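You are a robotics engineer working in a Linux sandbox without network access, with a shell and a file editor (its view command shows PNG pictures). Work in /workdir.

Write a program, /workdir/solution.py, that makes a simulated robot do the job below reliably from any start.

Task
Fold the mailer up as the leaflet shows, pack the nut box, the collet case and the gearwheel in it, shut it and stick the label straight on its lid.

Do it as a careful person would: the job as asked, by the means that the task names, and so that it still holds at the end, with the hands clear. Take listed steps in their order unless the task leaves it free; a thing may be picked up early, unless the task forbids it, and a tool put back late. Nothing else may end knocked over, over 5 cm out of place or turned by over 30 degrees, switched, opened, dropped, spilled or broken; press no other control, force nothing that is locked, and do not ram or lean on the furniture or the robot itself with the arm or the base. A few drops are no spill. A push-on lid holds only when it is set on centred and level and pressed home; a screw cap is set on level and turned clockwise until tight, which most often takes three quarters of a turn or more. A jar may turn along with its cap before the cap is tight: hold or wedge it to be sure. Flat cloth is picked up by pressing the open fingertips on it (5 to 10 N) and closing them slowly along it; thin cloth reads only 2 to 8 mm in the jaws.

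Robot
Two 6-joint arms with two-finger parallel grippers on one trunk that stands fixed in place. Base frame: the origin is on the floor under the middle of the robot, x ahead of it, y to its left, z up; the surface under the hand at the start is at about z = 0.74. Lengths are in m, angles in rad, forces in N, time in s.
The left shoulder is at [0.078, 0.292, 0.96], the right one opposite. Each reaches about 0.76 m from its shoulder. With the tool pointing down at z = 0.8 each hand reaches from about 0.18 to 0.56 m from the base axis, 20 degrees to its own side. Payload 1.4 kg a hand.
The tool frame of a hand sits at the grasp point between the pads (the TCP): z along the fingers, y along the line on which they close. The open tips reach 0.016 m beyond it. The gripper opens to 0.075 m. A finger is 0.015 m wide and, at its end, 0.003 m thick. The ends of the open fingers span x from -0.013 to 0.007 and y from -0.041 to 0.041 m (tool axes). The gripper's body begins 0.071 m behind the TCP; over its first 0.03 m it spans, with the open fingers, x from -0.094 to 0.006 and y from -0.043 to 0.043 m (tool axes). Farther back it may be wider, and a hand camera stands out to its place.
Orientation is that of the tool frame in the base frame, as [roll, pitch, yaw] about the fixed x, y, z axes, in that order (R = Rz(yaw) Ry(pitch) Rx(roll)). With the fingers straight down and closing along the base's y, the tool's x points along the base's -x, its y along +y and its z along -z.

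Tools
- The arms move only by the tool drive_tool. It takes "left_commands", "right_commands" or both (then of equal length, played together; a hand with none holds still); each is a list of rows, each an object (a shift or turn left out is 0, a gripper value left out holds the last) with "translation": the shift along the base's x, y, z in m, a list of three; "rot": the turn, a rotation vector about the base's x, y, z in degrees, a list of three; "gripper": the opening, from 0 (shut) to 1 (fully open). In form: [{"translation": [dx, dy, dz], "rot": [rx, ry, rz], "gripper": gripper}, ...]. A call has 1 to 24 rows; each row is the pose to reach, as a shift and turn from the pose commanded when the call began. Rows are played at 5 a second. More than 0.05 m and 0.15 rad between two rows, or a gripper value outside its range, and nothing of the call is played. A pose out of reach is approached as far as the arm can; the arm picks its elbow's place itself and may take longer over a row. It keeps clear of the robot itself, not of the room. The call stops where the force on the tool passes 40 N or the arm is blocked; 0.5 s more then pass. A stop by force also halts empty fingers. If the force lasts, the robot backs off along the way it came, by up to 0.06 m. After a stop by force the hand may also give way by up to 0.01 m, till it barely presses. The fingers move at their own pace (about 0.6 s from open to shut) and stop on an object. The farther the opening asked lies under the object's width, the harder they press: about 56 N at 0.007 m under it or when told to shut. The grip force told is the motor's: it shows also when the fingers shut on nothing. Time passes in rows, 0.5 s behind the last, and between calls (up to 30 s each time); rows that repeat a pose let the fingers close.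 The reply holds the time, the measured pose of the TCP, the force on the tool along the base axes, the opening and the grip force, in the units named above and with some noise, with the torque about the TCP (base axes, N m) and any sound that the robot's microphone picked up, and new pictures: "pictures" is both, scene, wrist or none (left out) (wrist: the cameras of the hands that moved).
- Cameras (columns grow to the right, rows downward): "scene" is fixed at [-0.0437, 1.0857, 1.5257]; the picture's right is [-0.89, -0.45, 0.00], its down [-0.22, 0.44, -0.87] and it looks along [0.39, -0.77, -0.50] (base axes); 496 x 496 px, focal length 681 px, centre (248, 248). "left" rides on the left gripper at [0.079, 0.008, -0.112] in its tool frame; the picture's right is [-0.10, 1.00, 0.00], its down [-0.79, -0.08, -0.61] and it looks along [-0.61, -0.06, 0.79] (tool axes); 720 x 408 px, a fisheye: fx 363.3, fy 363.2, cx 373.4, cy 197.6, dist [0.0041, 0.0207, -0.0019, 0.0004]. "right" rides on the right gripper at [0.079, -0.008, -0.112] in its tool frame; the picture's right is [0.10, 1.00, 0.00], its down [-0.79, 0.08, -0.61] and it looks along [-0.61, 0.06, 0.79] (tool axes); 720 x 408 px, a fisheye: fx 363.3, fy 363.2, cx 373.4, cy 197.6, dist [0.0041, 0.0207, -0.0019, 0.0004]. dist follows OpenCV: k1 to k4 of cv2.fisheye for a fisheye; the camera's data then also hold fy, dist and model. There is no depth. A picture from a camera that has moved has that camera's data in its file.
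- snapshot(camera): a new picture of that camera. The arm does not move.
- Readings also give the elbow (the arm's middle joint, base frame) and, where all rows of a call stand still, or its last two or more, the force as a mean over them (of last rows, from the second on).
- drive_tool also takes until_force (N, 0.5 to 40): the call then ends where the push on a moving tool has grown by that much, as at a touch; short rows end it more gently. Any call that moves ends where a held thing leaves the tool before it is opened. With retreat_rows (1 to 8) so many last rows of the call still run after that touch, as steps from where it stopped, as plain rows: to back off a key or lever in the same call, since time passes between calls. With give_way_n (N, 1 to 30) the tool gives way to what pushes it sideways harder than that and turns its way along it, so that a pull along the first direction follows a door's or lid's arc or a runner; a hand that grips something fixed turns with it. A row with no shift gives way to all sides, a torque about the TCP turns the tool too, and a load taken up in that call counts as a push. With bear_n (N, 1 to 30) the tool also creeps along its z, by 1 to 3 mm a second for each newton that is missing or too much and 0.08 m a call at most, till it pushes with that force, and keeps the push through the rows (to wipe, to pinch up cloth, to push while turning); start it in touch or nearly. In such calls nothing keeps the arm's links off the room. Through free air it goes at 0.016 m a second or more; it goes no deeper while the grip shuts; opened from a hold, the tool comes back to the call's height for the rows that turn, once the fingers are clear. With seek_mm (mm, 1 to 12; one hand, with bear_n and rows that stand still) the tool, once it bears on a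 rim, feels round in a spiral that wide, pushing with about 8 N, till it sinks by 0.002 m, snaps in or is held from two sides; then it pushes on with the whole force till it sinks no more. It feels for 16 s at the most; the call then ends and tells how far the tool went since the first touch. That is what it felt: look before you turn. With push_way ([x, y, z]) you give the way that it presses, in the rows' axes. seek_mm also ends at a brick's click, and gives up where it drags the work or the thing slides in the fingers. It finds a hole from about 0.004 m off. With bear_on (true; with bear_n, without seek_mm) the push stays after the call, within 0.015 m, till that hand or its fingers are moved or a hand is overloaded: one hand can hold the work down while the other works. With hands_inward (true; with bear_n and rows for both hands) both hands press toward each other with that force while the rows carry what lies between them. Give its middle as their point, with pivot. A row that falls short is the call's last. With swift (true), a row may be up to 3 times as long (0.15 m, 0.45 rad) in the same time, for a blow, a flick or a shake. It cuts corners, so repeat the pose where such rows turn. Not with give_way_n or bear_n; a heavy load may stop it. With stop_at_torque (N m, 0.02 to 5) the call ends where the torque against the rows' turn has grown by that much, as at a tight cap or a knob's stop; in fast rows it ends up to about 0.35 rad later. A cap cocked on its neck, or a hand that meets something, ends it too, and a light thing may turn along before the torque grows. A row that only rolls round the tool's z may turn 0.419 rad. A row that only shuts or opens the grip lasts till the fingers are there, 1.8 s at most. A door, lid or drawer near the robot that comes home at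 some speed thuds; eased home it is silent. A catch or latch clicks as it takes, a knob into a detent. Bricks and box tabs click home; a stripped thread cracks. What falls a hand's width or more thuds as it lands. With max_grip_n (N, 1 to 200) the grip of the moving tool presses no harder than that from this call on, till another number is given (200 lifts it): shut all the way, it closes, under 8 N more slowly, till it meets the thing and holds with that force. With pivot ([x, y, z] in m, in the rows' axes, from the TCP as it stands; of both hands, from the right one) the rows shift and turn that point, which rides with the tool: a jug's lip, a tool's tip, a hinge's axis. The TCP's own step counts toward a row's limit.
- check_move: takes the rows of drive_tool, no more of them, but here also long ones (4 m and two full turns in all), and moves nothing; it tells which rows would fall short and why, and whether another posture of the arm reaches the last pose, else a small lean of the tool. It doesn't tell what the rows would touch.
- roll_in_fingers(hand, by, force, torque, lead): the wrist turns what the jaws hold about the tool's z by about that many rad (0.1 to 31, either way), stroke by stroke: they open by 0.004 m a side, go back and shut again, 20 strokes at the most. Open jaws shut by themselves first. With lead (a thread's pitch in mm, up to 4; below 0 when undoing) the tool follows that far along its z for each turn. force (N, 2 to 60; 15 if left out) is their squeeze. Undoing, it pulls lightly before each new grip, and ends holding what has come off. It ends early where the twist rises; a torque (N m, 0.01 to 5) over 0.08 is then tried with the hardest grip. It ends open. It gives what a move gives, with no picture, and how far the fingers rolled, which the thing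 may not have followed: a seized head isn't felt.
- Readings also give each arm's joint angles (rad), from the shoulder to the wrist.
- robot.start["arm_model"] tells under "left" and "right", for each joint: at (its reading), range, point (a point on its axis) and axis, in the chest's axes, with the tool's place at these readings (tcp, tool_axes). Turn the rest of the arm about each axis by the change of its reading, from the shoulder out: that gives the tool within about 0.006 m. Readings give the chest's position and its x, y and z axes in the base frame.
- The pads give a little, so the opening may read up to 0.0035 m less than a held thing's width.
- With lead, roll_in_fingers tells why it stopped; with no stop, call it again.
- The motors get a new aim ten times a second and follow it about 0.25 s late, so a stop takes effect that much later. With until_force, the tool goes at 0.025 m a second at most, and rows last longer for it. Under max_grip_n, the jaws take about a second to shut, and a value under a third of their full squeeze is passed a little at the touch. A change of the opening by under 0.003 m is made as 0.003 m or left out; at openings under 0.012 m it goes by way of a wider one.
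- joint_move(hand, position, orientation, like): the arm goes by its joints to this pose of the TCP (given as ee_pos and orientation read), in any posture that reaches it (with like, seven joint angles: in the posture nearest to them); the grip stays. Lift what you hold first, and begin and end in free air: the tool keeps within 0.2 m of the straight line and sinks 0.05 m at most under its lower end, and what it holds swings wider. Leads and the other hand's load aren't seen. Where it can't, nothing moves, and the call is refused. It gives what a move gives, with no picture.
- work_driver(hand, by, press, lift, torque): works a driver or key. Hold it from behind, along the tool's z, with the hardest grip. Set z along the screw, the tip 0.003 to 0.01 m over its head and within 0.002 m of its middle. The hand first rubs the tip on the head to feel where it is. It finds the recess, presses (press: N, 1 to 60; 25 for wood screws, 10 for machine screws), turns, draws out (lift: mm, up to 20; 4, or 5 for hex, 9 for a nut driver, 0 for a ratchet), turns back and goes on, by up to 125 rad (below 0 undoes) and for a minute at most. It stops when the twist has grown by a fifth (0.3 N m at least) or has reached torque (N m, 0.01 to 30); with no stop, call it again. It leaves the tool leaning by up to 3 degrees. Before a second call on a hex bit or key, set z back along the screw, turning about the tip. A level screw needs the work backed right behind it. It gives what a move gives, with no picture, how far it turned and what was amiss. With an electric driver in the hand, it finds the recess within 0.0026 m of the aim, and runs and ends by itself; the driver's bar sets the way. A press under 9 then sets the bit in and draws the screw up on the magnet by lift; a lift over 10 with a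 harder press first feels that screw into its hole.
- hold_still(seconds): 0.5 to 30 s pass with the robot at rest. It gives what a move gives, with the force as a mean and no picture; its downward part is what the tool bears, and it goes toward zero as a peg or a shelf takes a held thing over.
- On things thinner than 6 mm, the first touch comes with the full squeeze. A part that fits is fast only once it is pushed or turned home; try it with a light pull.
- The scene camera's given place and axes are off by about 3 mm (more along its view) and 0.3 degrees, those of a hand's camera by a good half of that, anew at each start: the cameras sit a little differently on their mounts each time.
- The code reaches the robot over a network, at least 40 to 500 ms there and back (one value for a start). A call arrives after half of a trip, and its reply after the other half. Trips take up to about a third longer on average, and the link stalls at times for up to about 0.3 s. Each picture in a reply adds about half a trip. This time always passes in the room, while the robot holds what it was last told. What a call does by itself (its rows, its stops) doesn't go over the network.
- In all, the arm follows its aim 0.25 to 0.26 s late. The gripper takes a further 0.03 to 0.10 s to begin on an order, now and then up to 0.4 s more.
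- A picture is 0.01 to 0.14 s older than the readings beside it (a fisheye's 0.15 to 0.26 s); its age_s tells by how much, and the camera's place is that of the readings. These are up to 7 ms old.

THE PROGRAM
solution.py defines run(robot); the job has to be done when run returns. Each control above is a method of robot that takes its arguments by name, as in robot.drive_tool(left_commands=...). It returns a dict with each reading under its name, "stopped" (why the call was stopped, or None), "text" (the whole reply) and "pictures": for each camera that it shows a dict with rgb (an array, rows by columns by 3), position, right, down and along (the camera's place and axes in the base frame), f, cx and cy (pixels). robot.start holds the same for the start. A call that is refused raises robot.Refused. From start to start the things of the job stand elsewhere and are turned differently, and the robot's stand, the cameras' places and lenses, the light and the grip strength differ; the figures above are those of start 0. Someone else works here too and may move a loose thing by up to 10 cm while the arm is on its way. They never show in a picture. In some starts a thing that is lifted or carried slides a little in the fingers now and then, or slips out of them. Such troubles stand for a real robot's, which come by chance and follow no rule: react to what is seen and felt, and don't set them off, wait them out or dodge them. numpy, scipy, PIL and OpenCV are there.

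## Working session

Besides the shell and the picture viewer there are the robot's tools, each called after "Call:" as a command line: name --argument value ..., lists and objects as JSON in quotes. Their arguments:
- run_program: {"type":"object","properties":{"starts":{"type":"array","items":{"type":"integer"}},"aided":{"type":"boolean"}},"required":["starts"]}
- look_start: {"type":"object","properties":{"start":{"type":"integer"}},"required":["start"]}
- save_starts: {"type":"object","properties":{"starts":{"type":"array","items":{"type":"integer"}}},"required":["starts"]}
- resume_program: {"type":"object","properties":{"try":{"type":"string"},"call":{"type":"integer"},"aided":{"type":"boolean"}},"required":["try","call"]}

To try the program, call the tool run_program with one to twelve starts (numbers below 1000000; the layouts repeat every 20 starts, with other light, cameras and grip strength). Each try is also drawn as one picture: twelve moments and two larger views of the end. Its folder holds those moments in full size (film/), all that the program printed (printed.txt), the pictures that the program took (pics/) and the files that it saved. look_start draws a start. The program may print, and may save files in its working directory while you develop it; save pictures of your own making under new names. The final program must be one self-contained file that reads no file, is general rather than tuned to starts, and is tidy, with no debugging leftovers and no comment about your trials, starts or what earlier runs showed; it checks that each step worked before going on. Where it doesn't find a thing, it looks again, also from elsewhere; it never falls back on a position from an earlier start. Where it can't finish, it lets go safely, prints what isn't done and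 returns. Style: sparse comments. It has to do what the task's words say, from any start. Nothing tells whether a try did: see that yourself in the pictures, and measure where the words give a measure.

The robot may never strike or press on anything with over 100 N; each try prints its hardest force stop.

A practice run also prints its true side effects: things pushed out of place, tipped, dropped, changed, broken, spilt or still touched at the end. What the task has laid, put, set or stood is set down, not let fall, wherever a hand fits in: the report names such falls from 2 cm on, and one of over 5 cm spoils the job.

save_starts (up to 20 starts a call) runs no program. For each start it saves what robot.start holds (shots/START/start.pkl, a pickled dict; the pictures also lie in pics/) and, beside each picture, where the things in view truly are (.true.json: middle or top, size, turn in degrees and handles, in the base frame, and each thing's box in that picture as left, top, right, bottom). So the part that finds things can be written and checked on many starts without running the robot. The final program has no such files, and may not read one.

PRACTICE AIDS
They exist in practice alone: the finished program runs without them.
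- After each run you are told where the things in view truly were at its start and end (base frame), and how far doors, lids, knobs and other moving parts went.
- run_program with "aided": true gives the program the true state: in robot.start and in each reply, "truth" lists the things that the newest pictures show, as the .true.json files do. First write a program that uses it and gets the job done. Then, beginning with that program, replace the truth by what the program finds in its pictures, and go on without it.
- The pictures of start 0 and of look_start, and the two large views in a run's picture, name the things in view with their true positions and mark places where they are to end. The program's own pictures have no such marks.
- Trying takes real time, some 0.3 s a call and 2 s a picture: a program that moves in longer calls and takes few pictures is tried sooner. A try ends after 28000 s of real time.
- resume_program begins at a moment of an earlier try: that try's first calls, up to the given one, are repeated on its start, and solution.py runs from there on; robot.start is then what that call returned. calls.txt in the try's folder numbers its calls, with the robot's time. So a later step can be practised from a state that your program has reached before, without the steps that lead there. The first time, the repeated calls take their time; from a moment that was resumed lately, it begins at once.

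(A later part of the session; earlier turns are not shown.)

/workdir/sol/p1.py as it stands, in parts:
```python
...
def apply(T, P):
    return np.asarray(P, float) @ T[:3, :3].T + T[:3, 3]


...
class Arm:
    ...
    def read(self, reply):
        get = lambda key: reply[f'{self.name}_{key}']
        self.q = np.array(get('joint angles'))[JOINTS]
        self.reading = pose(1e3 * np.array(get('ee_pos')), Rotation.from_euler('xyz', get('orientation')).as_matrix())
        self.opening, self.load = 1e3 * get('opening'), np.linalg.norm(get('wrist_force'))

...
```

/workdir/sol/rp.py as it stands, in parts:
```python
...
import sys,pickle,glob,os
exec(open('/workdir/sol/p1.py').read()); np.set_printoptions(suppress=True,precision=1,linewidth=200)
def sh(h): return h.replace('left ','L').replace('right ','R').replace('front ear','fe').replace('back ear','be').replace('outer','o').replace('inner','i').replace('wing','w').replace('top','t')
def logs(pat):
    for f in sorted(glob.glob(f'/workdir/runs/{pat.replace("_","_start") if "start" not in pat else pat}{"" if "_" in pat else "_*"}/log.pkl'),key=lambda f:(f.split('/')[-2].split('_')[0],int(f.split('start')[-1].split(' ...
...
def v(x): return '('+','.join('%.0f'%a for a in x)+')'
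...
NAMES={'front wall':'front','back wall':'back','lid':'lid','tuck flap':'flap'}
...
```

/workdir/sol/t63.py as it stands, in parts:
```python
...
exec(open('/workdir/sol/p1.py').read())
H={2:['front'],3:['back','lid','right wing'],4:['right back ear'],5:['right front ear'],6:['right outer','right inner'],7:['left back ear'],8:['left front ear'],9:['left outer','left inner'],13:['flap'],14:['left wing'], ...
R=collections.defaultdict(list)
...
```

```bash
cd /workdir/sol; export OMP_NUM_THREADS=1 OPENBLAS_NUM_THREADS=1; python3 - <<'E'
import rp
for n,L in rp.logs('125_61'): print([(e['n'],e['arm']) for e in L['sees'][-5:]])
E
python3 rv.py 125_62:777 125_62:802 125_62:812 125_62:823; python3 rp.py 125_62 c 751 812 | cut -c1-170 | grep -v travel
```

```text
[(678, 'right'), (705, 'right'), (717, 'left'), (764, 'left'), (776, 'right')]
125_start62 n777r 0.81 (-15,-1,-0) Lw 116/-10 flap60 lid64 front91 Rw89 Lt94 Lw-10 Rt90 Lo90 Ri90 back91
125_start62 n802r 0.79 (-15,-2,-0) flap 88/83 lid 75/40 Lw 116/-5 flap83 front91 lid40 Lt94 Lw-5 Rw89 Li86 Lo90 Rt89 Ri90
125_start62 n812r 0.73 (-15,-0,-1) lid 93/38 Lw 116/-5 flap81 front91 lid38 Lt94 Rw89 Li86 Lw-5 Rt89 Lo90 Ri90 Ro90
125_start62 n823l 0.73 (-16,-6,-0) Lw 116/-5 flap 84/73 lid 91/42 Lw-5 Lt94 Rt89 Rw89 Ro90 flap73 Ri90 Lo90 lid42 front91
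== 125_start62 NOT DONE sticking the label on t2586
751 1940 shut_lid:1882.release:1063  l(-59,41,57) lag(-2,-0,-1) z57.9 f(0,0,0) o3  
752 1942 shut_lid:1882.release:1065  l(-59,41,57) lag(-2,-0,-1) z57.4 f(0,0,0) o32  
753 1943 shut_lid:1882.release:1066  l(-60,74,122) lag(-0,1,2) z119.5 f(0,0,0) o32  
757 1958 shut_lid:1890.tuck:1911  l(60,18,182) lag(0,2,-3) z184.8 f(0,0,0) o0  
758 1964 shut_lid:1890.tuck:1913  l(-17,18,139) lag(-32,1,-28) z166.2 f(-1,0,-2) o0  
759 1966 shut_lid:1890.tuck:1913  l(-17,18,139) lag(-22,2,-23) z162.1 f(-1,0,-2) o0  
762 1976 shut_lid:1890.tuck:1918  r(-66,-24,128) lag(-1,1,-1) z129.0 f(0,0,0) o0  
763 1981 shut_lid:1890.tuck:1922  l(-17,18,139) lag(-16,2,-20) z158.3 f(-1,0,-2) o0 r(-34,-24,93) lag(7,1,6) z87.7 f(2,0,-1) o0  
764 1985 shut_lid:1890.tuck:1922  l(-38,18,110) lag(-25,3,-41) z151.5 f(-1,0,-2) o0 r(-45,-24,75) lag(-4,2,-1) z75.5 f(2,-0,-0) o0  
765 1986 shut_lid:1890.tuck:1924  r(-85,-74,95) lag(1,-2,1) z93.1 f(0,0,0) o0  
766 1988 shut_lid:1890.tuck:1925  l(-45,18,91) lag(-1,-2,-1) z91.1 f(0,0,-3) o0  
767 1990 shut_lid:1890.tuck:1926  l(-45,18,106) lag(-5,4,-4) z109.5 f(0,0,0) o0  
768 1992 shut_lid:1890.tuck:1927  l(-35,0,120) lag(-1,4,-5) z124.4 f(0,0,0) o0  
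769 1992 shut_lid:1892.press_lid:1931  l(-35,0,100) lag(4,2,-7) z107.0 f(0,0,0) o0  
770 1995 shut_lid:1892.press_lid:1932  l(-35,0,72) lag(10,1,-5) z77.0 f(0,0,-3) o0  
771 1996 shut_lid:1892.press_lid:1935  l(-35,0,72) lag(12,0,-1) z73.1 f(0,0,-10) o0  
772 1996 press_lid:1936.wait:327 snap M(13,1,1,0) flap50 lid86 Lt94 Lw-26 Li85 
773 2003 press_lid:1936.wait:327 hold  
774 2004 shut_lid:1892.press_lid:1938  l(-35,0,108) lag(3,4,-1) z108.6 f(0,0,0) o0  
777 2012 look:1032.snap:1003 snap M(14,-0,1,0) flap60 lid64 Lt94 Lw-10 
782 2029 shut_lid:1890.tuck:1911  l(-36,18,128) lag(-0,2,-7) z135.4 f(0,0,0) o0  
783 2031 shut_lid:1890.tuck:1913  l(-36,18,113) lag(5,-2,5) z108.7 f(-1,-0,-2) o0  
786 2041 shut_lid:1890.tuck:1918  r(-70,-24,137) lag(-0,-0,-1) z138.0 f(0,0,0) o0  
787 2046 shut_lid:1890.tuck:1922  l(-17,18,139) lag(10,-6,21) z117.5 f(-1,0,-2) o0 r(-37,-24,91) lag(14,3,-8) z99.1 f(3,0,-1) o0  
788 2049 shut_lid:1890.tuck:1922  l(-17,18,139) lag(10,-6,21) z117.6 f(-1,0,-2) o0 r(-37,-24,91) lag(-5,3,-2) z92.8 f(3,0,-1) o0  
789 2053 shut_lid:1890.tuck:1922  l(-38,18,110) lag(9,-7,14) z96.8 f(-1,0,-2) o0 r(-47,-24,72) lag(-13,4,-7) z78.6 f(3,-0,-0) o0  
790 2054 shut_lid:1890.tuck:1924  r(-87,-74,92) lag(2,1,0) z91.5 f(0,0,0) o0  
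791 2056 shut_lid:1890.tuck:1925  l(-45,18,91) lag(7,-7,15) z76.0 f(0,0,-3) o0  
792 2057 shut_lid:1890.tuck:1926  l(-45,18,106) lag(5,-1,5) z100.9 f(0,0,0) o0  
793 2059 shut_lid:1890.tuck:1927  l(-35,0,120) lag(-0,1,-1) z120.2 f(0,0,0) o0  
794 2060 shut_lid:1892.press_lid:1931  l(-35,0,100) lag(0,1,-1) z101.9 f(0,0,0) o0  
795 2062 shut_lid:1892.press_lid:1932  l(-35,0,72) lag(10,-8,15) z57.4 f(0,0,-3) o0  
796 2064 shut_lid:1892.press_lid:1935  l(-35,0,72) lag(25,-26,49) z23.5 f(0,0,-10) o0  
797 2064 press_lid:1936.wait:327 snap M(37,2,8,0) flap82 Lt94 lid73 Lw-17 
798 2071 press_lid:1936.wait:327 hold  
799 2072 shut_lid:1892.press_lid:1938  l(-35,0,108) lag(5,-1,0) z107.1 f(0,0,0) o0  
802 2079 look:1032.snap:1003 snap M(41,-0,9,0) flap83 lid40 Lt94 Lw-5 Li86 
805 2086 shut_lid:1892.press_lid:1931  l(-35,0,100) lag(6,-0,-2) z102.8 f(0,0,0) o0  
806 2088 shut_lid:1892.press_lid:1932  l(-35,0,72) lag(11,-3,13) z59.5 f(0,0,-3) o0  
807 2090 shut_lid:1892.press_lid:1935  l(-35,0,72) lag(24,-33,56) z16.2 f(0,0,-10) o0  
808 2090 press_lid:1936.wait:327 snap M(34,7,0,0) flap82 Li86 Lt94 lid74 Lw-17 
809 2097 press_lid:1936.wait:327 hold  
810 2098 shut_lid:1892.press_lid:1938  l(-35,0,108) lag(6,-1,2) z105.1 f(0,0,0) o0  
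812 2103 look:1032.snap:1003 snap M(38,4,2,0) flap81 lid38 Lt94 Li86 Lw-5 
```

View /workdir/v/a.png

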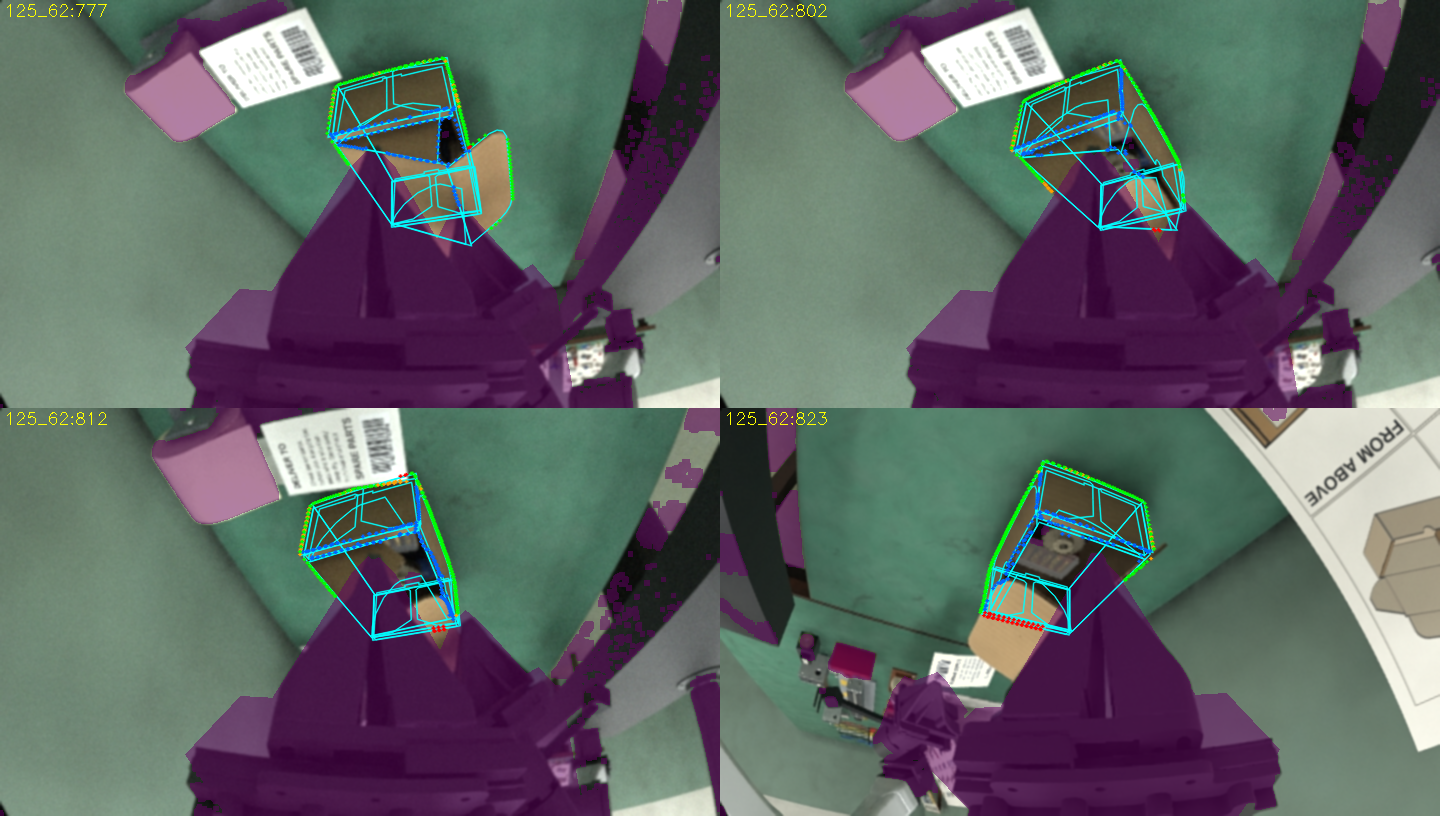

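```bash
cd /workdir/sol; export OMP_NUM_THREADS=1 OPENBLAS_NUM_THREADS=1; cat > t64.py <<'E'
import rp,sys,numpy as np
exec(open('/workdir/sol/p1.py').read())
step=int(sys.argv[1]); h={13:'flap',14:'left wing',15:'right wing'}[step]; arm='l' if step==14 else 'r'
for pat in sys.argv[2:]:
  for name,L in rp.logs(pat):
    for i,a in enumerate(L['acts']):
        if a['step']!=step: continue
        n1=L['acts'][i+1]['n'] if i+1<len(L['acts']) else 1e9
        C=[c for c in L['calls'] if a['n']<c['n']<=n1]; F=[c for c in C if 'follow' in c['where'][-1]]
        lag=np.array([(apply(c['arms'][arm]['goal'],c['arms'][arm]['contact'])-apply(c['arms'][arm]['pose'],c['arms'][arm]['contact']))@c['frame'][:3,:3] for c in F])
        w=[c for c in C if c['truth'] and 'wait' in c['where'][-1]]
        tf={rp.NAMES[t['name'][7:]]:t['now'] for t in w[0]['truth'] if t['name'][7:] in rp.NAMES and 'now' in t} if w else {}
        if len(F): print(name.replace('start',''),len(F),'z',rp.v(lag[:,2]),'end',rp.v(lag[-1]),'f%.1f'%np.linalg.norm(F[-1]['arms'][arm]['force']),rp.v([tf.get(k,np.nan) for k in(h,'lid','back')]))
E
python3 t64.py 14 122 125; sed -n '/^def build_panels/,/^def unfold/p;/^def panel/,/^def unfold/p' p1.py | head -70; grep -n "^def \|^class \|^[A-Z_, ]* = " p1.py | cut -c1-140 | head -70
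```

```text
122_40 7 z (3,0,1,-0,2,-3,-3) end (-1,-2,-3) f2.3 (162,-1,nan)
122_41 6 z (3,1,1,0,-2,-2) end (-2,-2,-2) f1.6 (152,-2,nan)
122_42 6 z (4,1,2,1,-4,-5) end (-3,-1,-5) f1.9 (158,-3,nan)
122_45 6 z (3,1,0,-0,-2,-3) end (-1,-1,-3) f2.1 (161,-3,nan)
122_47 6 z (3,1,1,0,-3,-4) end (-2,-1,-4) f2.0 (158,-3,nan)
122_50 6 z (3,1,1,-0,-5,-1) end (-2,-2,-1) f2.2 (160,-3,nan)
122_53 7 z (5,5,5,6,-2,-4,-6) end (-5,-2,-6) f2.1 (156,-3,nan)
122_54 6 z (2,1,1,-1,-2,-2) end (-1,-2,-2) f2.0 (158,-3,nan)
122_56 7 z (3,0,0,1,-0,-4,-3) end (-2,-1,-3) f2.3 (163,0,nan)
122_57 6 z (2,-0,1,-2,-2,-5) end (-3,-1,-5) f2.2 (158,-3,nan)
122_59 6 z (3,0,1,-2,-3,-3) end (-2,-2,-3) f2.1 (155,-3,nan)
125_61 6 z (6,7,8,-0,-5,-4) end (-3,-0,-4) f1.9 (155,-3,nan)
125_62 8 z (7,9,8,12,12,7,5,2) end (-6,-6,2) f5.6 (88,-15,84)
125_63 6 z (3,0,0,0,-1,-2) end (-1,-2,-2) f2.0 (153,-2,89)
125_66 6 z (1,-1,-0,-1,-1,-1) end (-1,-2,-1) f1.8 (152,-2,nan)
125_68 6 z (3,1,4,-0,-4,-4) end (-2,-0,-4) f1.9 (160,-3,nan)
125_69 6 z (2,-0,0,-0,-3,-3) end (-3,-0,-3) f2.1 (161,-3,nan)
125_72 6 z (4,1,1,1,-2,-1) end (-2,-1,-1) f1.8 (159,-3,nan)
125_75 6 z (3,0,1,1,-3,-5) end (-2,-1,-5) f1.8 (159,-2,nan)
125_76 7 z (2,-0,-0,0,0,-5,-3) end (-2,-1,-3) f2.2 (163,-3,nan)
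125_77 6 z (3,1,1,-1,-3,-4) end (-3,-3,-4) f2.2 (154,-4,nan)
125_78 6 z (3,1,0,-3,-3,-3) end (-2,-2,-3) f1.9 (155,-3,nan)
17:TABLE = 740.0
18:UP = np.array([0.0, 0.0, 1.0])
19:DOWN = np.diag([-1.0, 1.0, -1.0])
22:class Trouble(Exception):
28:def sin(a):
32:def cos(a):
36:def rotv(v):
40:def logr(R):
44:def rx(a):
48:def ry(a):
52:def rz(a):
56:def pose(p=(0, 0, 0), R=np.eye(3)):
57:    T = np.eye(4)
62:def inv(T):
66:def apply(T, P):
70:def heading(T):
74:def on_table(x, y, yaw=0):
78:def offset(A, B):
80:    T = inv(A) @ B
84:def gap(A, B):
89:def between(A, B, u):
93:def row_count(A, B, step, turn):
98:def back(T, d, up=0):
103:def pitched(yaw, pitch, roll=0):
107:def leaning(side, yaw, toward, lean):
114:CARD = 3.0
117:def cut_blank():
143:PANELS = cut_blank()
144:HINGES = list(PANELS)[1:]
147:def unfold(frame, folds):
149:    T = {'base': frame}
152:        R = rotv(axis * math.radians(folds.get(name, 0)))
159:JOINTS = [0, 1, 3, 4, 5, 6]
160:STIFFNESS = 1e3 * np.array([80, 80, 80, 10, 10, 10.0])
162:ARM_DOUBT = np.r_[0.015, 0.02, 0.02, 0.035, 0.035, 0.045, [0.008] * 6, 2, 2, 2, 0.008, 0.018, 1.8, 1.8, 4, [0.003] * 3]
163:TURN_WEIGHT = 30
164:TRUNK = 168, 848  # its front face and its top
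165:TIP = np.array([-3.0, 0, 16])
166:FINGER = np.array([(-3, 2, 12, 5), (0, 3, 0, 5), (-16, 3, 0, 5)] + [(x, 5, -20, 6) for x in (-2, -19, -36)]
168:PALM = np.array([(x, y, -71, 15) for x in (-81, -55, -30, -5) for y in (-31, 0, 31)]
173:def hand_parts(opening):
178:class Arm:
212:        T = np.zeros(a.shape[:-2] + (4, 4))
218:        R = T[..., :3, :3]
233:            T, J = self.jacobian(q)
254:        R = rotv([*self.errors[15:17], 0])
268:        G = inv(self.shoulder()) @ G
281:            G = pose(point - R @ point, R) @ G
294:def block(frame, low, high, margin):
299:def clearance(P, blocks):
306:class Body:
404:        P = centres.reshape(-1, 3)
419:            Q = np.vstack([np.linspace(a, b, 2 + int(np.abs(b - a) @ [16, 16, 14, 10, 8, 5]))[:-1]
```

```bash
cd /workdir/sol; export OMP_NUM_THREADS=1 OPENBLAS_NUM_THREADS=1; python3 - <<'E'
import rp,numpy as np
np.set_printoptions(suppress=True,precision=2)
for n,L in rp.logs('125_70'):
    for c in L['calls']:
        if 445<=c['n']<=450 and c['moved']: a=c['arms']['l']; b=c['arms']['r']; print(c['n'],a['felt'],a['q'],'r',b['felt'],c['heard'])
for p in('121','122','125'):
  for n,L in rp.logs(p):
    for c in L['calls']:
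        if c['stopped'] and 'force' in c['stopped']: print(n,c['n'],c['where'][-3:],c['stopped'][:70])
E
grep -n "^44[6-9]" /workdir/runs/125_start70/calls.txt | cut -c1-400; sed -n '/^class Body/,$p' p1.py
```

```text
445 [-0.8, 0.3, 0.9] [ 0.34  0.28  2.5  -0.17  1.33  0.48] r [-0.6, -0.7, 23.0] []
446 [-2.3, 2.3, 6.3] [ 0.35  0.41  2.51 -0.32  1.34  0.49] r [-0.8, 1.2, 20.1] []
447 [-1.5, 3.6, 9.8] [ 0.35  0.41  2.52 -0.33  1.34  0.5 ] r [-1.3, 1.0, 21.8] []
448 [-1.3, -0.3, -0.5] [ 0.38  0.41  2.51 -0.33  1.35  0.52] r [0.6, -1.2, 1.9] []
450 [-0.1, 0.1, 2.0] [ 0.38  0.41  2.51 -0.33  1.35  0.52] r [-0.6, -1.7, 0.9] []
121_start25 454 ['fold_side:1699', 'roll_over:1722'] stopped in row 8 (right hand): the force on the tool passed its limit 
125_start70 448 ['fold_side:1727', 'swing:1168'] stopped in row 10 (left hand): the force on the tool passed its limit 
446:446 1184.0 s drive_tool
447:447 1185.8 s drive_tool
448:448 1188.3 s drive_tool
449:449 1188.4 s snapshot
class Body:
    """Plays paths of true tool poses, with forces, on the two arms."""

    def __init__(self, robot):
        self.robot = robot
        self.left, self.right = self.arms = Arm('left', robot.start), Arm('right', robot.start)
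        self.left.other, self.right.other = self.right, self.left
        self.clicks = 0

    def call(self, tool, **arguments):
        try:
            reply = getattr(self.robot, tool)(**arguments)
        except self.robot.Refused as refusal:
            raise Trouble(str(refusal)) from None
        if 'left_ee_pos' in reply:
            for arm in self.arms:
                arm.read(reply)
        self.clicks += bool(re.search(r'heard.*click', reply['text']))
        return reply

    def wait(self, seconds):
        self.call('hold_still', seconds=seconds)

    def move(self, plans, step=30, turn=7, hold=0, **options):
        """Each plan is (poses, force, opening); force and opening are one value or a list with one for each pose.

        A single force is reached gradually, at the end of the move.
        """
        ways = {arm: [arm.goal] + plan[0] for arm, plan in plans.items()}
        marks = []
        for i in range(len(next(iter(ways.values()))) - 1):
            n = max(row_count(way[i], way[i + 1], step, turn) for way in ways.values())
            marks += [(i, k / n) for k in range(1, n + 1)]
        marks += marks[-1:] * hold
        rows, last = [], {arm: arm.command for arm in plans}
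        q, start = {arm: arm.q for arm in plans}, {arm: arm.force for arm in plans}
        for k, (i, u) in enumerate(marks):
            row = {}
            for arm, (_, force, opening) in plans.items():
                listed = lambda v: v[min(max(i - 1, 0), len(v) - 1)] * (1 - u) + v[min(i, len(v) - 1)] * u
                if np.ndim(force) == 2:
                    arm.force = listed(force)
                elif force is not None:
                    arm.force = start[arm] + (force - start[arm]) * (k + 1) / len(marks)
                arm.goal = between(ways[arm][i], ways[arm][i + 1], u)
                command, q[arm] = arm.command_for(arm.goal, q[arm], arm.force)
                row[arm] = command, listed(opening) if np.ndim(opening) else opening
            rows += self.rows_to(last, row, 45, 8)
            last = {arm: row[arm][0] for arm in plans}
        self.play(rows, options)

    @staticmethod
    def rows_to(poses, row, step, turn):
        n = max(row_count(poses[arm], row[arm][0], step, turn) for arm in row)
        return [{arm: (between(poses[arm], T, k / n), opening) for arm, (T, opening) in row.items()}
                for k in range(1, n + 1)]

    def play(self, rows, options, tries=4):
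        while rows:
            commands = {}
            for arm in rows[0]:
                commands[arm.name + '_commands'] = listed = []
                for T, opening in (row[arm] for row in rows[:24]):
                    listed.append({'translation': ((T[:3, 3] - arm.command[:3, 3]) / 1e3).tolist(),
                                   'rot': np.degrees(logr(T[:3, :3] @ arm.command[:3, :3].T)).tolist()})
                    if opening is not None:
                        listed[-1]['gripper'] = float(np.clip(opening / 75, 0, 1))
                arm.command = T
            reply = self.call('drive_tool', **commands, **options)
            why = reply['stopped'] or ''
            if 'left the tool' in why and tries:
                idle = {arm: (arm.command, None) for arm in self.arms}
                rows = [{**idle, **row} for row in rows[int(re.findall(r'\d+', why)[0]) - 1:]]
                for arm in self.arms:
                    arm.command, arm.in_step = arm.reading, False
                rows[:1] = self.rows_to({arm: arm.command for arm in self.arms}, rows[0], 20, 4)
                tries -= 1
                continue
            short = re.search(r'^(left|right) hand.*', reply['text'], re.M)
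            if why or short:
                for arm in self.arms:
                    arm.forget()
                raise Trouble(why or short[0])
            rows = rows[24:]

    def get_in_step(self, arm):
        """In free air, make the robot's aim exactly the one that is kept here."""
        if not arm.in_step:
            like = np.zeros(7)
            like[JOINTS] = arm.q
            with suppress(Trouble):
                self.call('joint_move', hand=arm.name, position=(arm.command[:3, 3] / 1e3).tolist(), like=like.tolist(),
                          orientation=Rotation.from_matrix(arm.command[:3, :3]).as_euler('xyz').tolist())
                arm.in_step = True

    def intrusion(self, arm, Q, opening, blocks):
        """How far the arm reaches into the margins round the blocks and the other arm, for each posture."""
        centres, radii = arm.spheres(np.atleast_2d(Q), opening)
        P = centres.reshape(-1, 3)
        others, sizes = arm.other.spheres([arm.other.q + arm.other.offsets(arm.other.q)], arm.other.opening)
        nearest = np.minimum(clearance(P, blocks), (cdist(P, others[0]) - sizes - 20).min(1))
        return (radii - nearest.reshape(len(centres), -1)).max(1)

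    def route(self, arm, G, opening, blocks):
        """Postures that lead to pose G and keep clear of things."""
        first = arm.ik(arm.goal, arm.q)[0]
        last, miss = arm.posture(G)
        if miss > 15:
            raise Trouble(f'a pose is out of reach of the {arm.name} hand')
        at_start, at_end = self.intrusion(arm, [first, last], opening, blocks)

        def judge(vias):
            stops = [first, *vias, last]
            Q = np.vstack([np.linspace(a, b, 2 + int(np.abs(b - a) @ [16, 16, 14, 10, 8, 5]))[:-1]
                           for a, b in zip(stops, stops[1:])] + [last])
            run = np.r_[0, np.cumsum(np.linalg.norm(np.diff(Q, axis=0) * [400, 400, 350, 250, 200, 120], axis=1))]
            allowed = np.maximum(0, np.maximum(at_start - run / 4, at_end - (run[-1] - run) / 4))
            excess = np.maximum(0, self.intrusion(arm, Q, opening, blocks) - allowed)
            return (excess ** 2).sum() + run[-1] / 30, excess.max(), vias, Q

        best = judge(np.linspace(first, last, 4)[1:3])
        if best[1] > 2:
            backs = (0, 0), (50, 20), (20, 80), (70, 130)
            outs, ins = ([arm.ik(back(T, *b), q, 15)[0] for b in backs] for T, q in ((arm.goal, first), (G, last)))
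            best = min([best] + [judge(np.array([a, b])) for a in outs for b in ins], key=lambda found: found[0])
        random = np.random.default_rng(0)
        for k in range(250):
            if best[1] < 3:
                break
            shift = random.normal(size=(2, 6)) * (random.random((2, 6)) < 0.5) * (0.08, 0.3)[k % 2]
            best = min(best, judge(np.clip(best[2] + shift, *arm.limits.T)), key=lambda found: found[0])
        return list(arm.fk(best[3][1:-1])) + [G], best[1]
```

```bash
cd /workdir/sol; export OMP_NUM_THREADS=1 OPENBLAS_NUM_THREADS=1; python3 rv.py 125_70:443 125_70:449 125_62:707 125_62:695
```

```text
125_start70 n443l 0.93 (-13,-5,-2) Rw 14/3 Ro90 Ri89 Rt92 back88 Rw3 front89 Lfe85 Lbe85
125_start62 n695l 0.93 (-15,-3,-0)  Rt90 Ri90 Ro90 front89 Rw9 back90 Lt87 flap73
```

View /workdir/v/a.png

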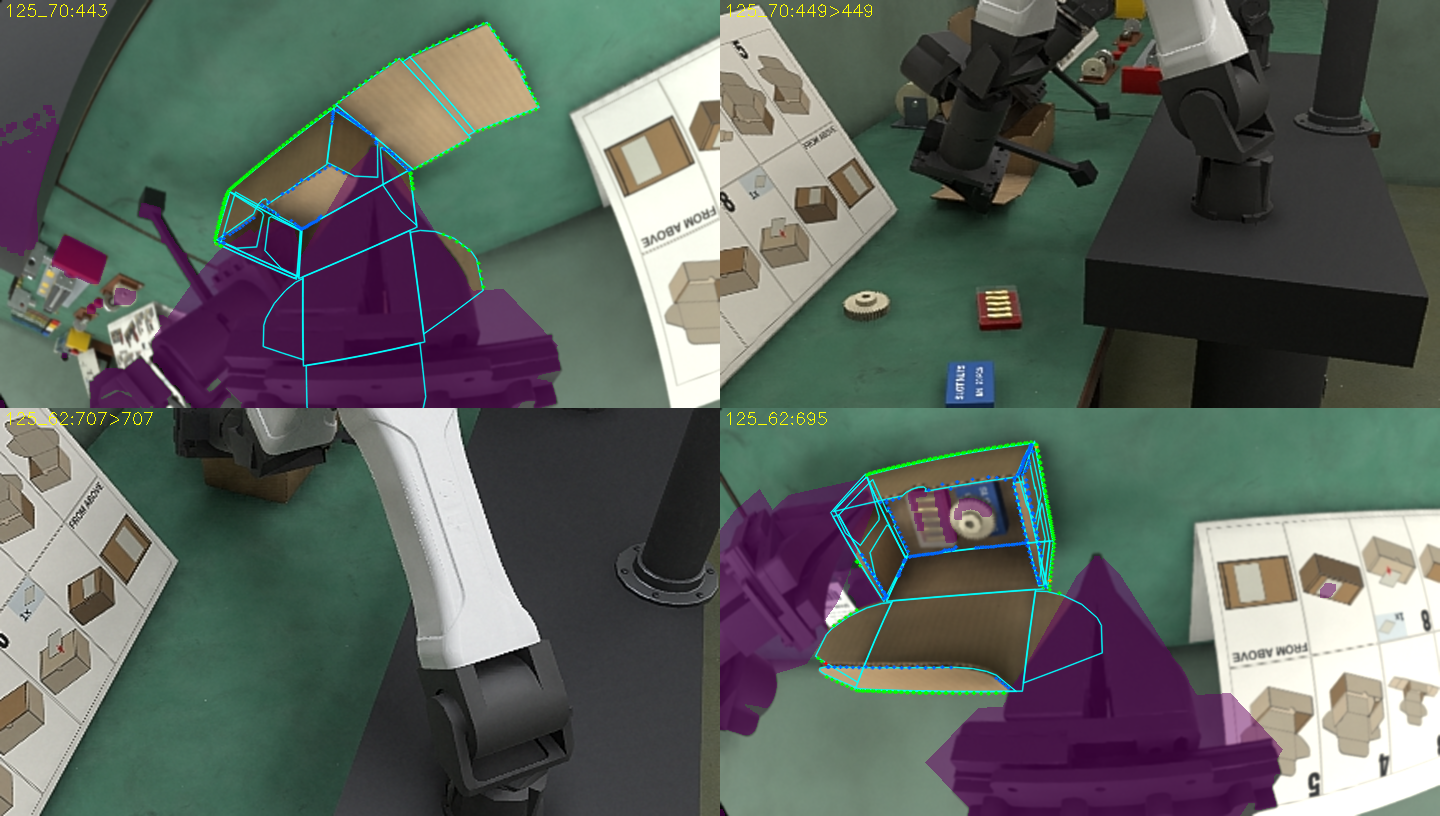

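```bash
cd /workdir/sol; export OMP_NUM_THREADS=1 OPENBLAS_NUM_THREADS=1; sed -n '/^def cut_blank/,/^class Body/p' p1.py; python3 t64.py 15 122 125 | cut -c1-90
```

```text
def cut_blank():
    """Each panel as (parent, point on its hinge, hinge axis, outline)."""
    def mirrored(half):
        return half + [(x, -y) for x, y in half[::-1] if y]

    notch = [(-116.5 + 10 * cos(a), 10 * sin(a)) for a in (0, 30, 60, 90)]
    panels = {
        'base': (None, (0, 0), (1, 0), mirrored([(-51.5, 83.2), (51.5, 83.2)])),
        'front': ('base', (-51.5, 0), (-1, 0), mirrored(notch + [(-116.5, 80), (-51.5, 80)])),
        'back': ('base', (51.5, 0), (1, 0), mirrored([(51.5, 80), (116.5, 80)])),
        'lid': ('back', (116.5, 0), (1, 0), mirrored([(116.5, 72.5), (215.5, 72.5)])),
        'flap': ('lid', (215.5, 0), (1, 0), mirrored([(215.5, 68), (258, 68), (266, 65), (272, 59), (275, 50)]))}
    ear = [(54.5, 80), (54.5, 125), (57, 128), (99, 128), (112, 105), (114.5, 80)]
    inner = [(-49, 155.1), (-46.5, 218.1), (-9, 218.1), (-9, 221), (9, 221), (9, 218.1), (46.5, 218.1), (49, 155.1)]
    wing = [(118.5, 72.5), (121, 83), (128, 97), (141, 113), (157, 125), (165, 128), (190, 128), (209, 72.5)]
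    for n, s in (('left ', 1), ('right ', -1)):
        for name, parent, y, outline in (
                ('front ear', 'front', 80, [(-x, y) for x, y in ear]), ('back ear', 'back', 80, ear),
                ('outer', 'base', 83.2, [(-53, 83.2), (-53, 148.3), (53, 148.3), (53, 83.2)]),
                ('top', n + 'outer', 148.3, [(-49, 148.3), (-49, 155.1), (49, 155.1), (49, 148.3)]),
                ('inner', n + 'top', 155.1, inner), ('wing', 'lid', 72.5, wing)):
            panels[n + name] = (parent, (0, s * y), (0, s), [(x, s * y) for x, y in outline])
    return {name: (parent, np.r_[hinge, CARD / 2], np.array([d[1], -d[0], 0.0]), np.array(outline, np.float32))
            for name, (parent, hinge, d, outline) in panels.items()}


PANELS = cut_blank()
HINGES = list(PANELS)[1:]


def unfold(frame, folds):
    """The frame of each panel, to be applied to its coordinates on the flat blank."""
    T = {'base': frame}
    for name in HINGES:
        parent, hinge, axis, _ = PANELS[name]
        R = rotv(axis * math.radians(folds.get(name, 0)))
        T[name] = T[parent] @ pose(hinge - R @ hinge, R)
    return T


# ---------------------------------------------------------------- arms

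JOINTS = [0, 1, 3, 4, 5, 6]
STIFFNESS = 1e3 * np.array([80, 80, 80, 10, 10, 10.0])
# How far off each arm may be: joint zeros, joint gains, shoulder shift and tilt, camera shift and turn.
ARM_DOUBT = np.r_[0.015, 0.02, 0.02, 0.035, 0.035, 0.045, [0.008] * 6, 2, 2, 2, 0.008, 0.018, 1.8, 1.8, 4, [0.003] * 3]
TURN_WEIGHT = 30
TRUNK = 168, 848  # its front face and its top
TIP = np.array([-3.0, 0, 16])
FINGER = np.array([(-3, 2, 12, 5), (0, 3, 0, 5), (-16, 3, 0, 5)] + [(x, 5, -20, 6) for x in (-2, -19, -36)]
                  + [(x, 8, -38, 8) for x in (-4, -32, -60)] + [(x, 15, -53, 14) for x in (-8, -46, -84)], float)
PALM = np.array([(x, y, -71, 15) for x in (-81, -55, -30, -5) for y in (-31, 0, 31)]
                + [(-44, 0, z, 36) for z in (-115, -155)] + [(-44, 0, z, 50) for z in (-205, -265)]
                + [(15, 0, -126, 13), (42, 0, -126, 13), (83, 0, -119, 27)], float)


def hand_parts(opening):
    """Spheres (x, y, z, radius) in the tool frame: two fingers and the rest of the hand."""
    return [(FINGER + [0, opening / 2, 0, 0]) * [1, s, 1, 1] for s in (1, -1)] + [PALM]


class Arm:
    """The kinematics of one arm, its errors, its readings and what it was last told."""

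    def __init__(self, name, start):
        model, chest = start['arm_model'][name], np.array(start['chest position'])
        self.name, self.side = name, 1 if name == 'left' else -1
        self.q0, self.limits = np.array(model['at'])[JOINTS], np.array(model['range'])[JOINTS] + [0.08, -0.08]
        self.limits[2, 0] = 0.4  # a straight elbow misreads forces
        self.points = 1e3 * (np.array(model['point'])[JOINTS] + chest)
        self.axes = np.array(model['axis'])[JOINTS]
        self.axes /= np.linalg.norm(self.axes, axis=1)[:, None]
        self.cross = np.cross(np.eye(3), self.axes[:, None])
        self.tool = pose(1e3 * (model['tcp'] + chest), Rotation.from_matrix(np.transpose(model['tool_axes'])).as_matrix())
        self.errors = np.zeros(len(ARM_DOUBT))
        self.contact = TIP
        self.cast = np.full(3, 4.7)
        self.read(start)
        self.forget()
        self.in_step = True

    def read(self, reply):
        get = lambda key: reply[f'{self.name}_{key}']
        self.q = np.array(get('joint angles'))[JOINTS]
        self.reading = pose(1e3 * np.array(get('ee_pos')), Rotation.from_euler('xyz', get('orientation')).as_matrix())
        self.opening, self.load = 1e3 * get('opening'), np.linalg.norm(get('wrist_force'))

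    def forget(self):
        """After a stop the arm stands where it is, and its aim is not exactly known."""
        self.command, self.goal, self.force, self.torque = self.reading, self.pose(), np.zeros(3), np.zeros(3)
        self.in_step = False

    def chain(self, q):
        """Joint points, joint axes and tool pose, for one posture or many."""
        a = (np.asarray(q) - self.q0)[..., None, None]
        T = np.zeros(a.shape[:-2] + (4, 4))
        T[..., :3, :3] = np.eye(3) + np.sin(a) * self.cross + (1 - np.cos(a)) * (self.cross @ self.cross)
        T[..., :3, 3] = self.points - (T[..., :3, :3] @ self.points[..., None])[..., 0]
        T[..., 3, 3] = 1
        for i in range(1, 6):
            T[..., i, :, :] = T[..., i - 1, :, :] @ T[..., i, :, :]
        R = T[..., :3, :3]
        return ((R @ self.points[..., None])[..., 0] + T[..., :3, 3], (R @ self.axes[..., None])[..., 0],
                T[..., 5, :, :] @ self.tool)

    def fk(self, q):
        return self.chain(q)[2]

    def jacobian(self, q):
        """The tool pose, and how each joint shifts the contact point and turns the tool."""
        points, axes, T = self.chain(q)
        return T, np.vstack([np.cross(axes, apply(T, self.contact) - points).T, axes.T])

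    def ik(self, G, q, rounds=40):
        """The posture for pose G and by how much it misses. At a limit the turn gives way, not the contact point."""
        for _ in range(rounds):
            T, J = self.jacobian(q)
            J[3:] *= TURN_WEIGHT
            miss = np.r_[apply(G - T, self.contact), TURN_WEIGHT * cv2.Rodrigues(G[:3, :3] @ T[:3, :3].T)[0].ravel()]
            for _ in range(3):
                dq = np.linalg.solve(J.T @ J + (3 + 5 * np.linalg.norm(miss)) * np.eye(6), J.T @ miss)
                barred = (q <= self.limits[:, 0]) & (dq < 0) | (q >= self.limits[:, 1]) & (dq > 0)
                if not barred.any():
                    break
                J[:, barred] = 0
            if np.abs(dq).max() < 1e-4:
                break
            q = np.clip(q + dq / max(1, np.abs(dq).max() / 0.4), *self.limits.T)
        return q, np.linalg.norm(miss)

    def posture(self, G):
        return min((self.ik(G, q) for q in (self.q, self.q0)), key=lambda found: round(found[1]))

    def offsets(self, q):
        return self.errors[:6] + self.errors[6:12] * (q - self.q0)

    def shoulder(self):
        R = rotv([*self.errors[15:17], 0])
        return pose(self.errors[12:15] + self.points[0] - R @ self.points[0], R)

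    def corrected(self, q, reading):
        return self.shoulder() @ self.fk(q + self.offsets(q)) @ inv(self.fk(q)) @ reading

    def pose(self):
        return self.corrected(self.q, self.reading)

    def lag(self):
        return apply(self.goal, self.contact) - apply(self.pose(), self.contact)

    def command_for(self, G, q, force):
        """The pose to ask for, so that the soft arm truly is at G while it pushes with this force."""
        G = inv(self.shoulder()) @ G
        for _ in range(4):
            q, miss = self.ik(G, q)
            if miss > 15:
                raise Trouble(f'a pose is out of reach of the {self.name} hand')
            bend = self.jacobian(q)[1].T @ np.r_[force, self.torque] / STIFFNESS
            asked = np.clip(q - self.offsets(q) + bend, *(self.limits + [-0.06, 0.06]).T)
            centres, radii = self.spheres([q, asked], 50)
            beyond = centres[..., ::2] - TRUNK
            depth = (radii + 4 - np.linalg.norm(np.maximum(beyond, 0), axis=2) - np.minimum(beyond.max(2), 0)).max()
            if depth < 0.5:
                break
            point, R = apply(G, self.contact), ry(min(depth / 2, 6))  # lean away from the trunk
            G = pose(point - R @ point, R) @ G
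        return self.fk(asked), q

    def spheres(self, Q, opening):
        """Centres and radii of spheres that fill the hand and the forearm, for each posture."""
        points, _, T = self.chain(Q)
        hand = np.vstack(hand_parts(opening))
        centres = hand[:, :3] @ T[:, :3, :3].transpose(0, 2, 1) + T[:, None, :3, 3]
        u = np.array([0, 0.3, 0.6, 0.9])[:, None]
        return (np.concatenate([centres, points[:, 3:4] * (1 - u) + points[:, 2:3] * u], 1),
                np.r_[hand[:, 3], [48] * len(u)])


def block(frame, low, high, margin):
    low, high = np.array(low, float), np.array(high, float)
    return frame @ pose((low + high) / 2), (high - low) / 2, margin


def clearance(P, blocks):
    """How far each point stays outside the margins round these blocks."""
    frames, half, margin = map(np.array, zip(*blocks))
    out = np.abs((P - frames[:, None, :3, 3]) @ frames[:, :3, :3]) - half[:, None]
    return (np.sqrt((np.maximum(out, 0) ** 2).sum(2)) + np.minimum(out.max(2), 0) - margin[:, None]).min(0)


class Body:
122_40 6 z (2,-0,2,1,0,1) end (1,1,1) f1.7 (156,-1,nan)
122_41 6 z (-0,-0,3,1,-1,-1) end (-0,1,-1) f1.5 (152,-2,nan)
122_42 6 z (0,-2,0,1,-0,-1) end (1,1,-1) f1.7 (148,-2,nan)
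122_45 6 z (4,5,7,-0,-0,0) end (1,1,0) f1.7 (155,-3,nan)
122_47 6 z (2,0,1,0,-0,0) end (-0,2,0) f1.5 (148,-2,nan)
122_50 6 z (2,0,2,2,0,-0) end (-0,1,-0) f2.0 (161,-3,88)
122_53 6 z (1,0,2,2,1,-1) end (1,1,-1) f1.6 (152,-3,nan)
122_54 6 z (2,0,1,0,-2,-1) end (0,1,-1) f1.8 (154,-3,nan)
122_56 6 z (3,1,2,2,-1,1) end (0,1,1) f1.7 (158,1,nan)
122_57 6 z (1,-1,2,1,1,-1) end (1,1,-1) f1.8 (152,-3,nan)
122_59 6 z (1,-1,1,0,-1,-1) end (-0,1,-1) f1.6 (152,-2,nan)
125_61 6 z (0,-0,2,0,-1,-1) end (1,0,-1) f1.8 (153,-3,nan)
125_62 6 z (0,-1,1,2,1,-1) end (0,0,-1) f1.7 (152,-3,nan)
125_63 6 z (2,1,1,1,-3,-1) end (-1,1,-1) f1.6 (151,-2,nan)
125_66 6 z (2,1,2,1,1,-2) end (-2,0,-2) f1.6 (156,-3,nan)
125_68 6 z (2,-0,4,0,-2,-1) end (-2,2,-1) f1.7 (150,-3,nan)
125_69 6 z (2,0,2,2,-1,-2) end (-0,1,-2) f1.9 (156,-3,nan)
125_72 6 z (3,1,3,-0,-0,-2) end (-2,1,-2) f1.8 (157,-3,nan)
125_75 6 z (1,3,6,-0,-0,-2) end (-1,2,-2) f1.8 (152,-3,nan)
125_76 6 z (2,0,2,-0,-2,-2) end (-0,1,-2) f1.9 (157,-3,nan)
125_77 6 z (-1,-2,2,2,-1,-2) end (-0,3,-2) f2.0 (146,-3,nan)
125_78 6 z (2,1,3,1,-2,-2) end (-1,2,-2) f1.8 (150,-3,nan)
```

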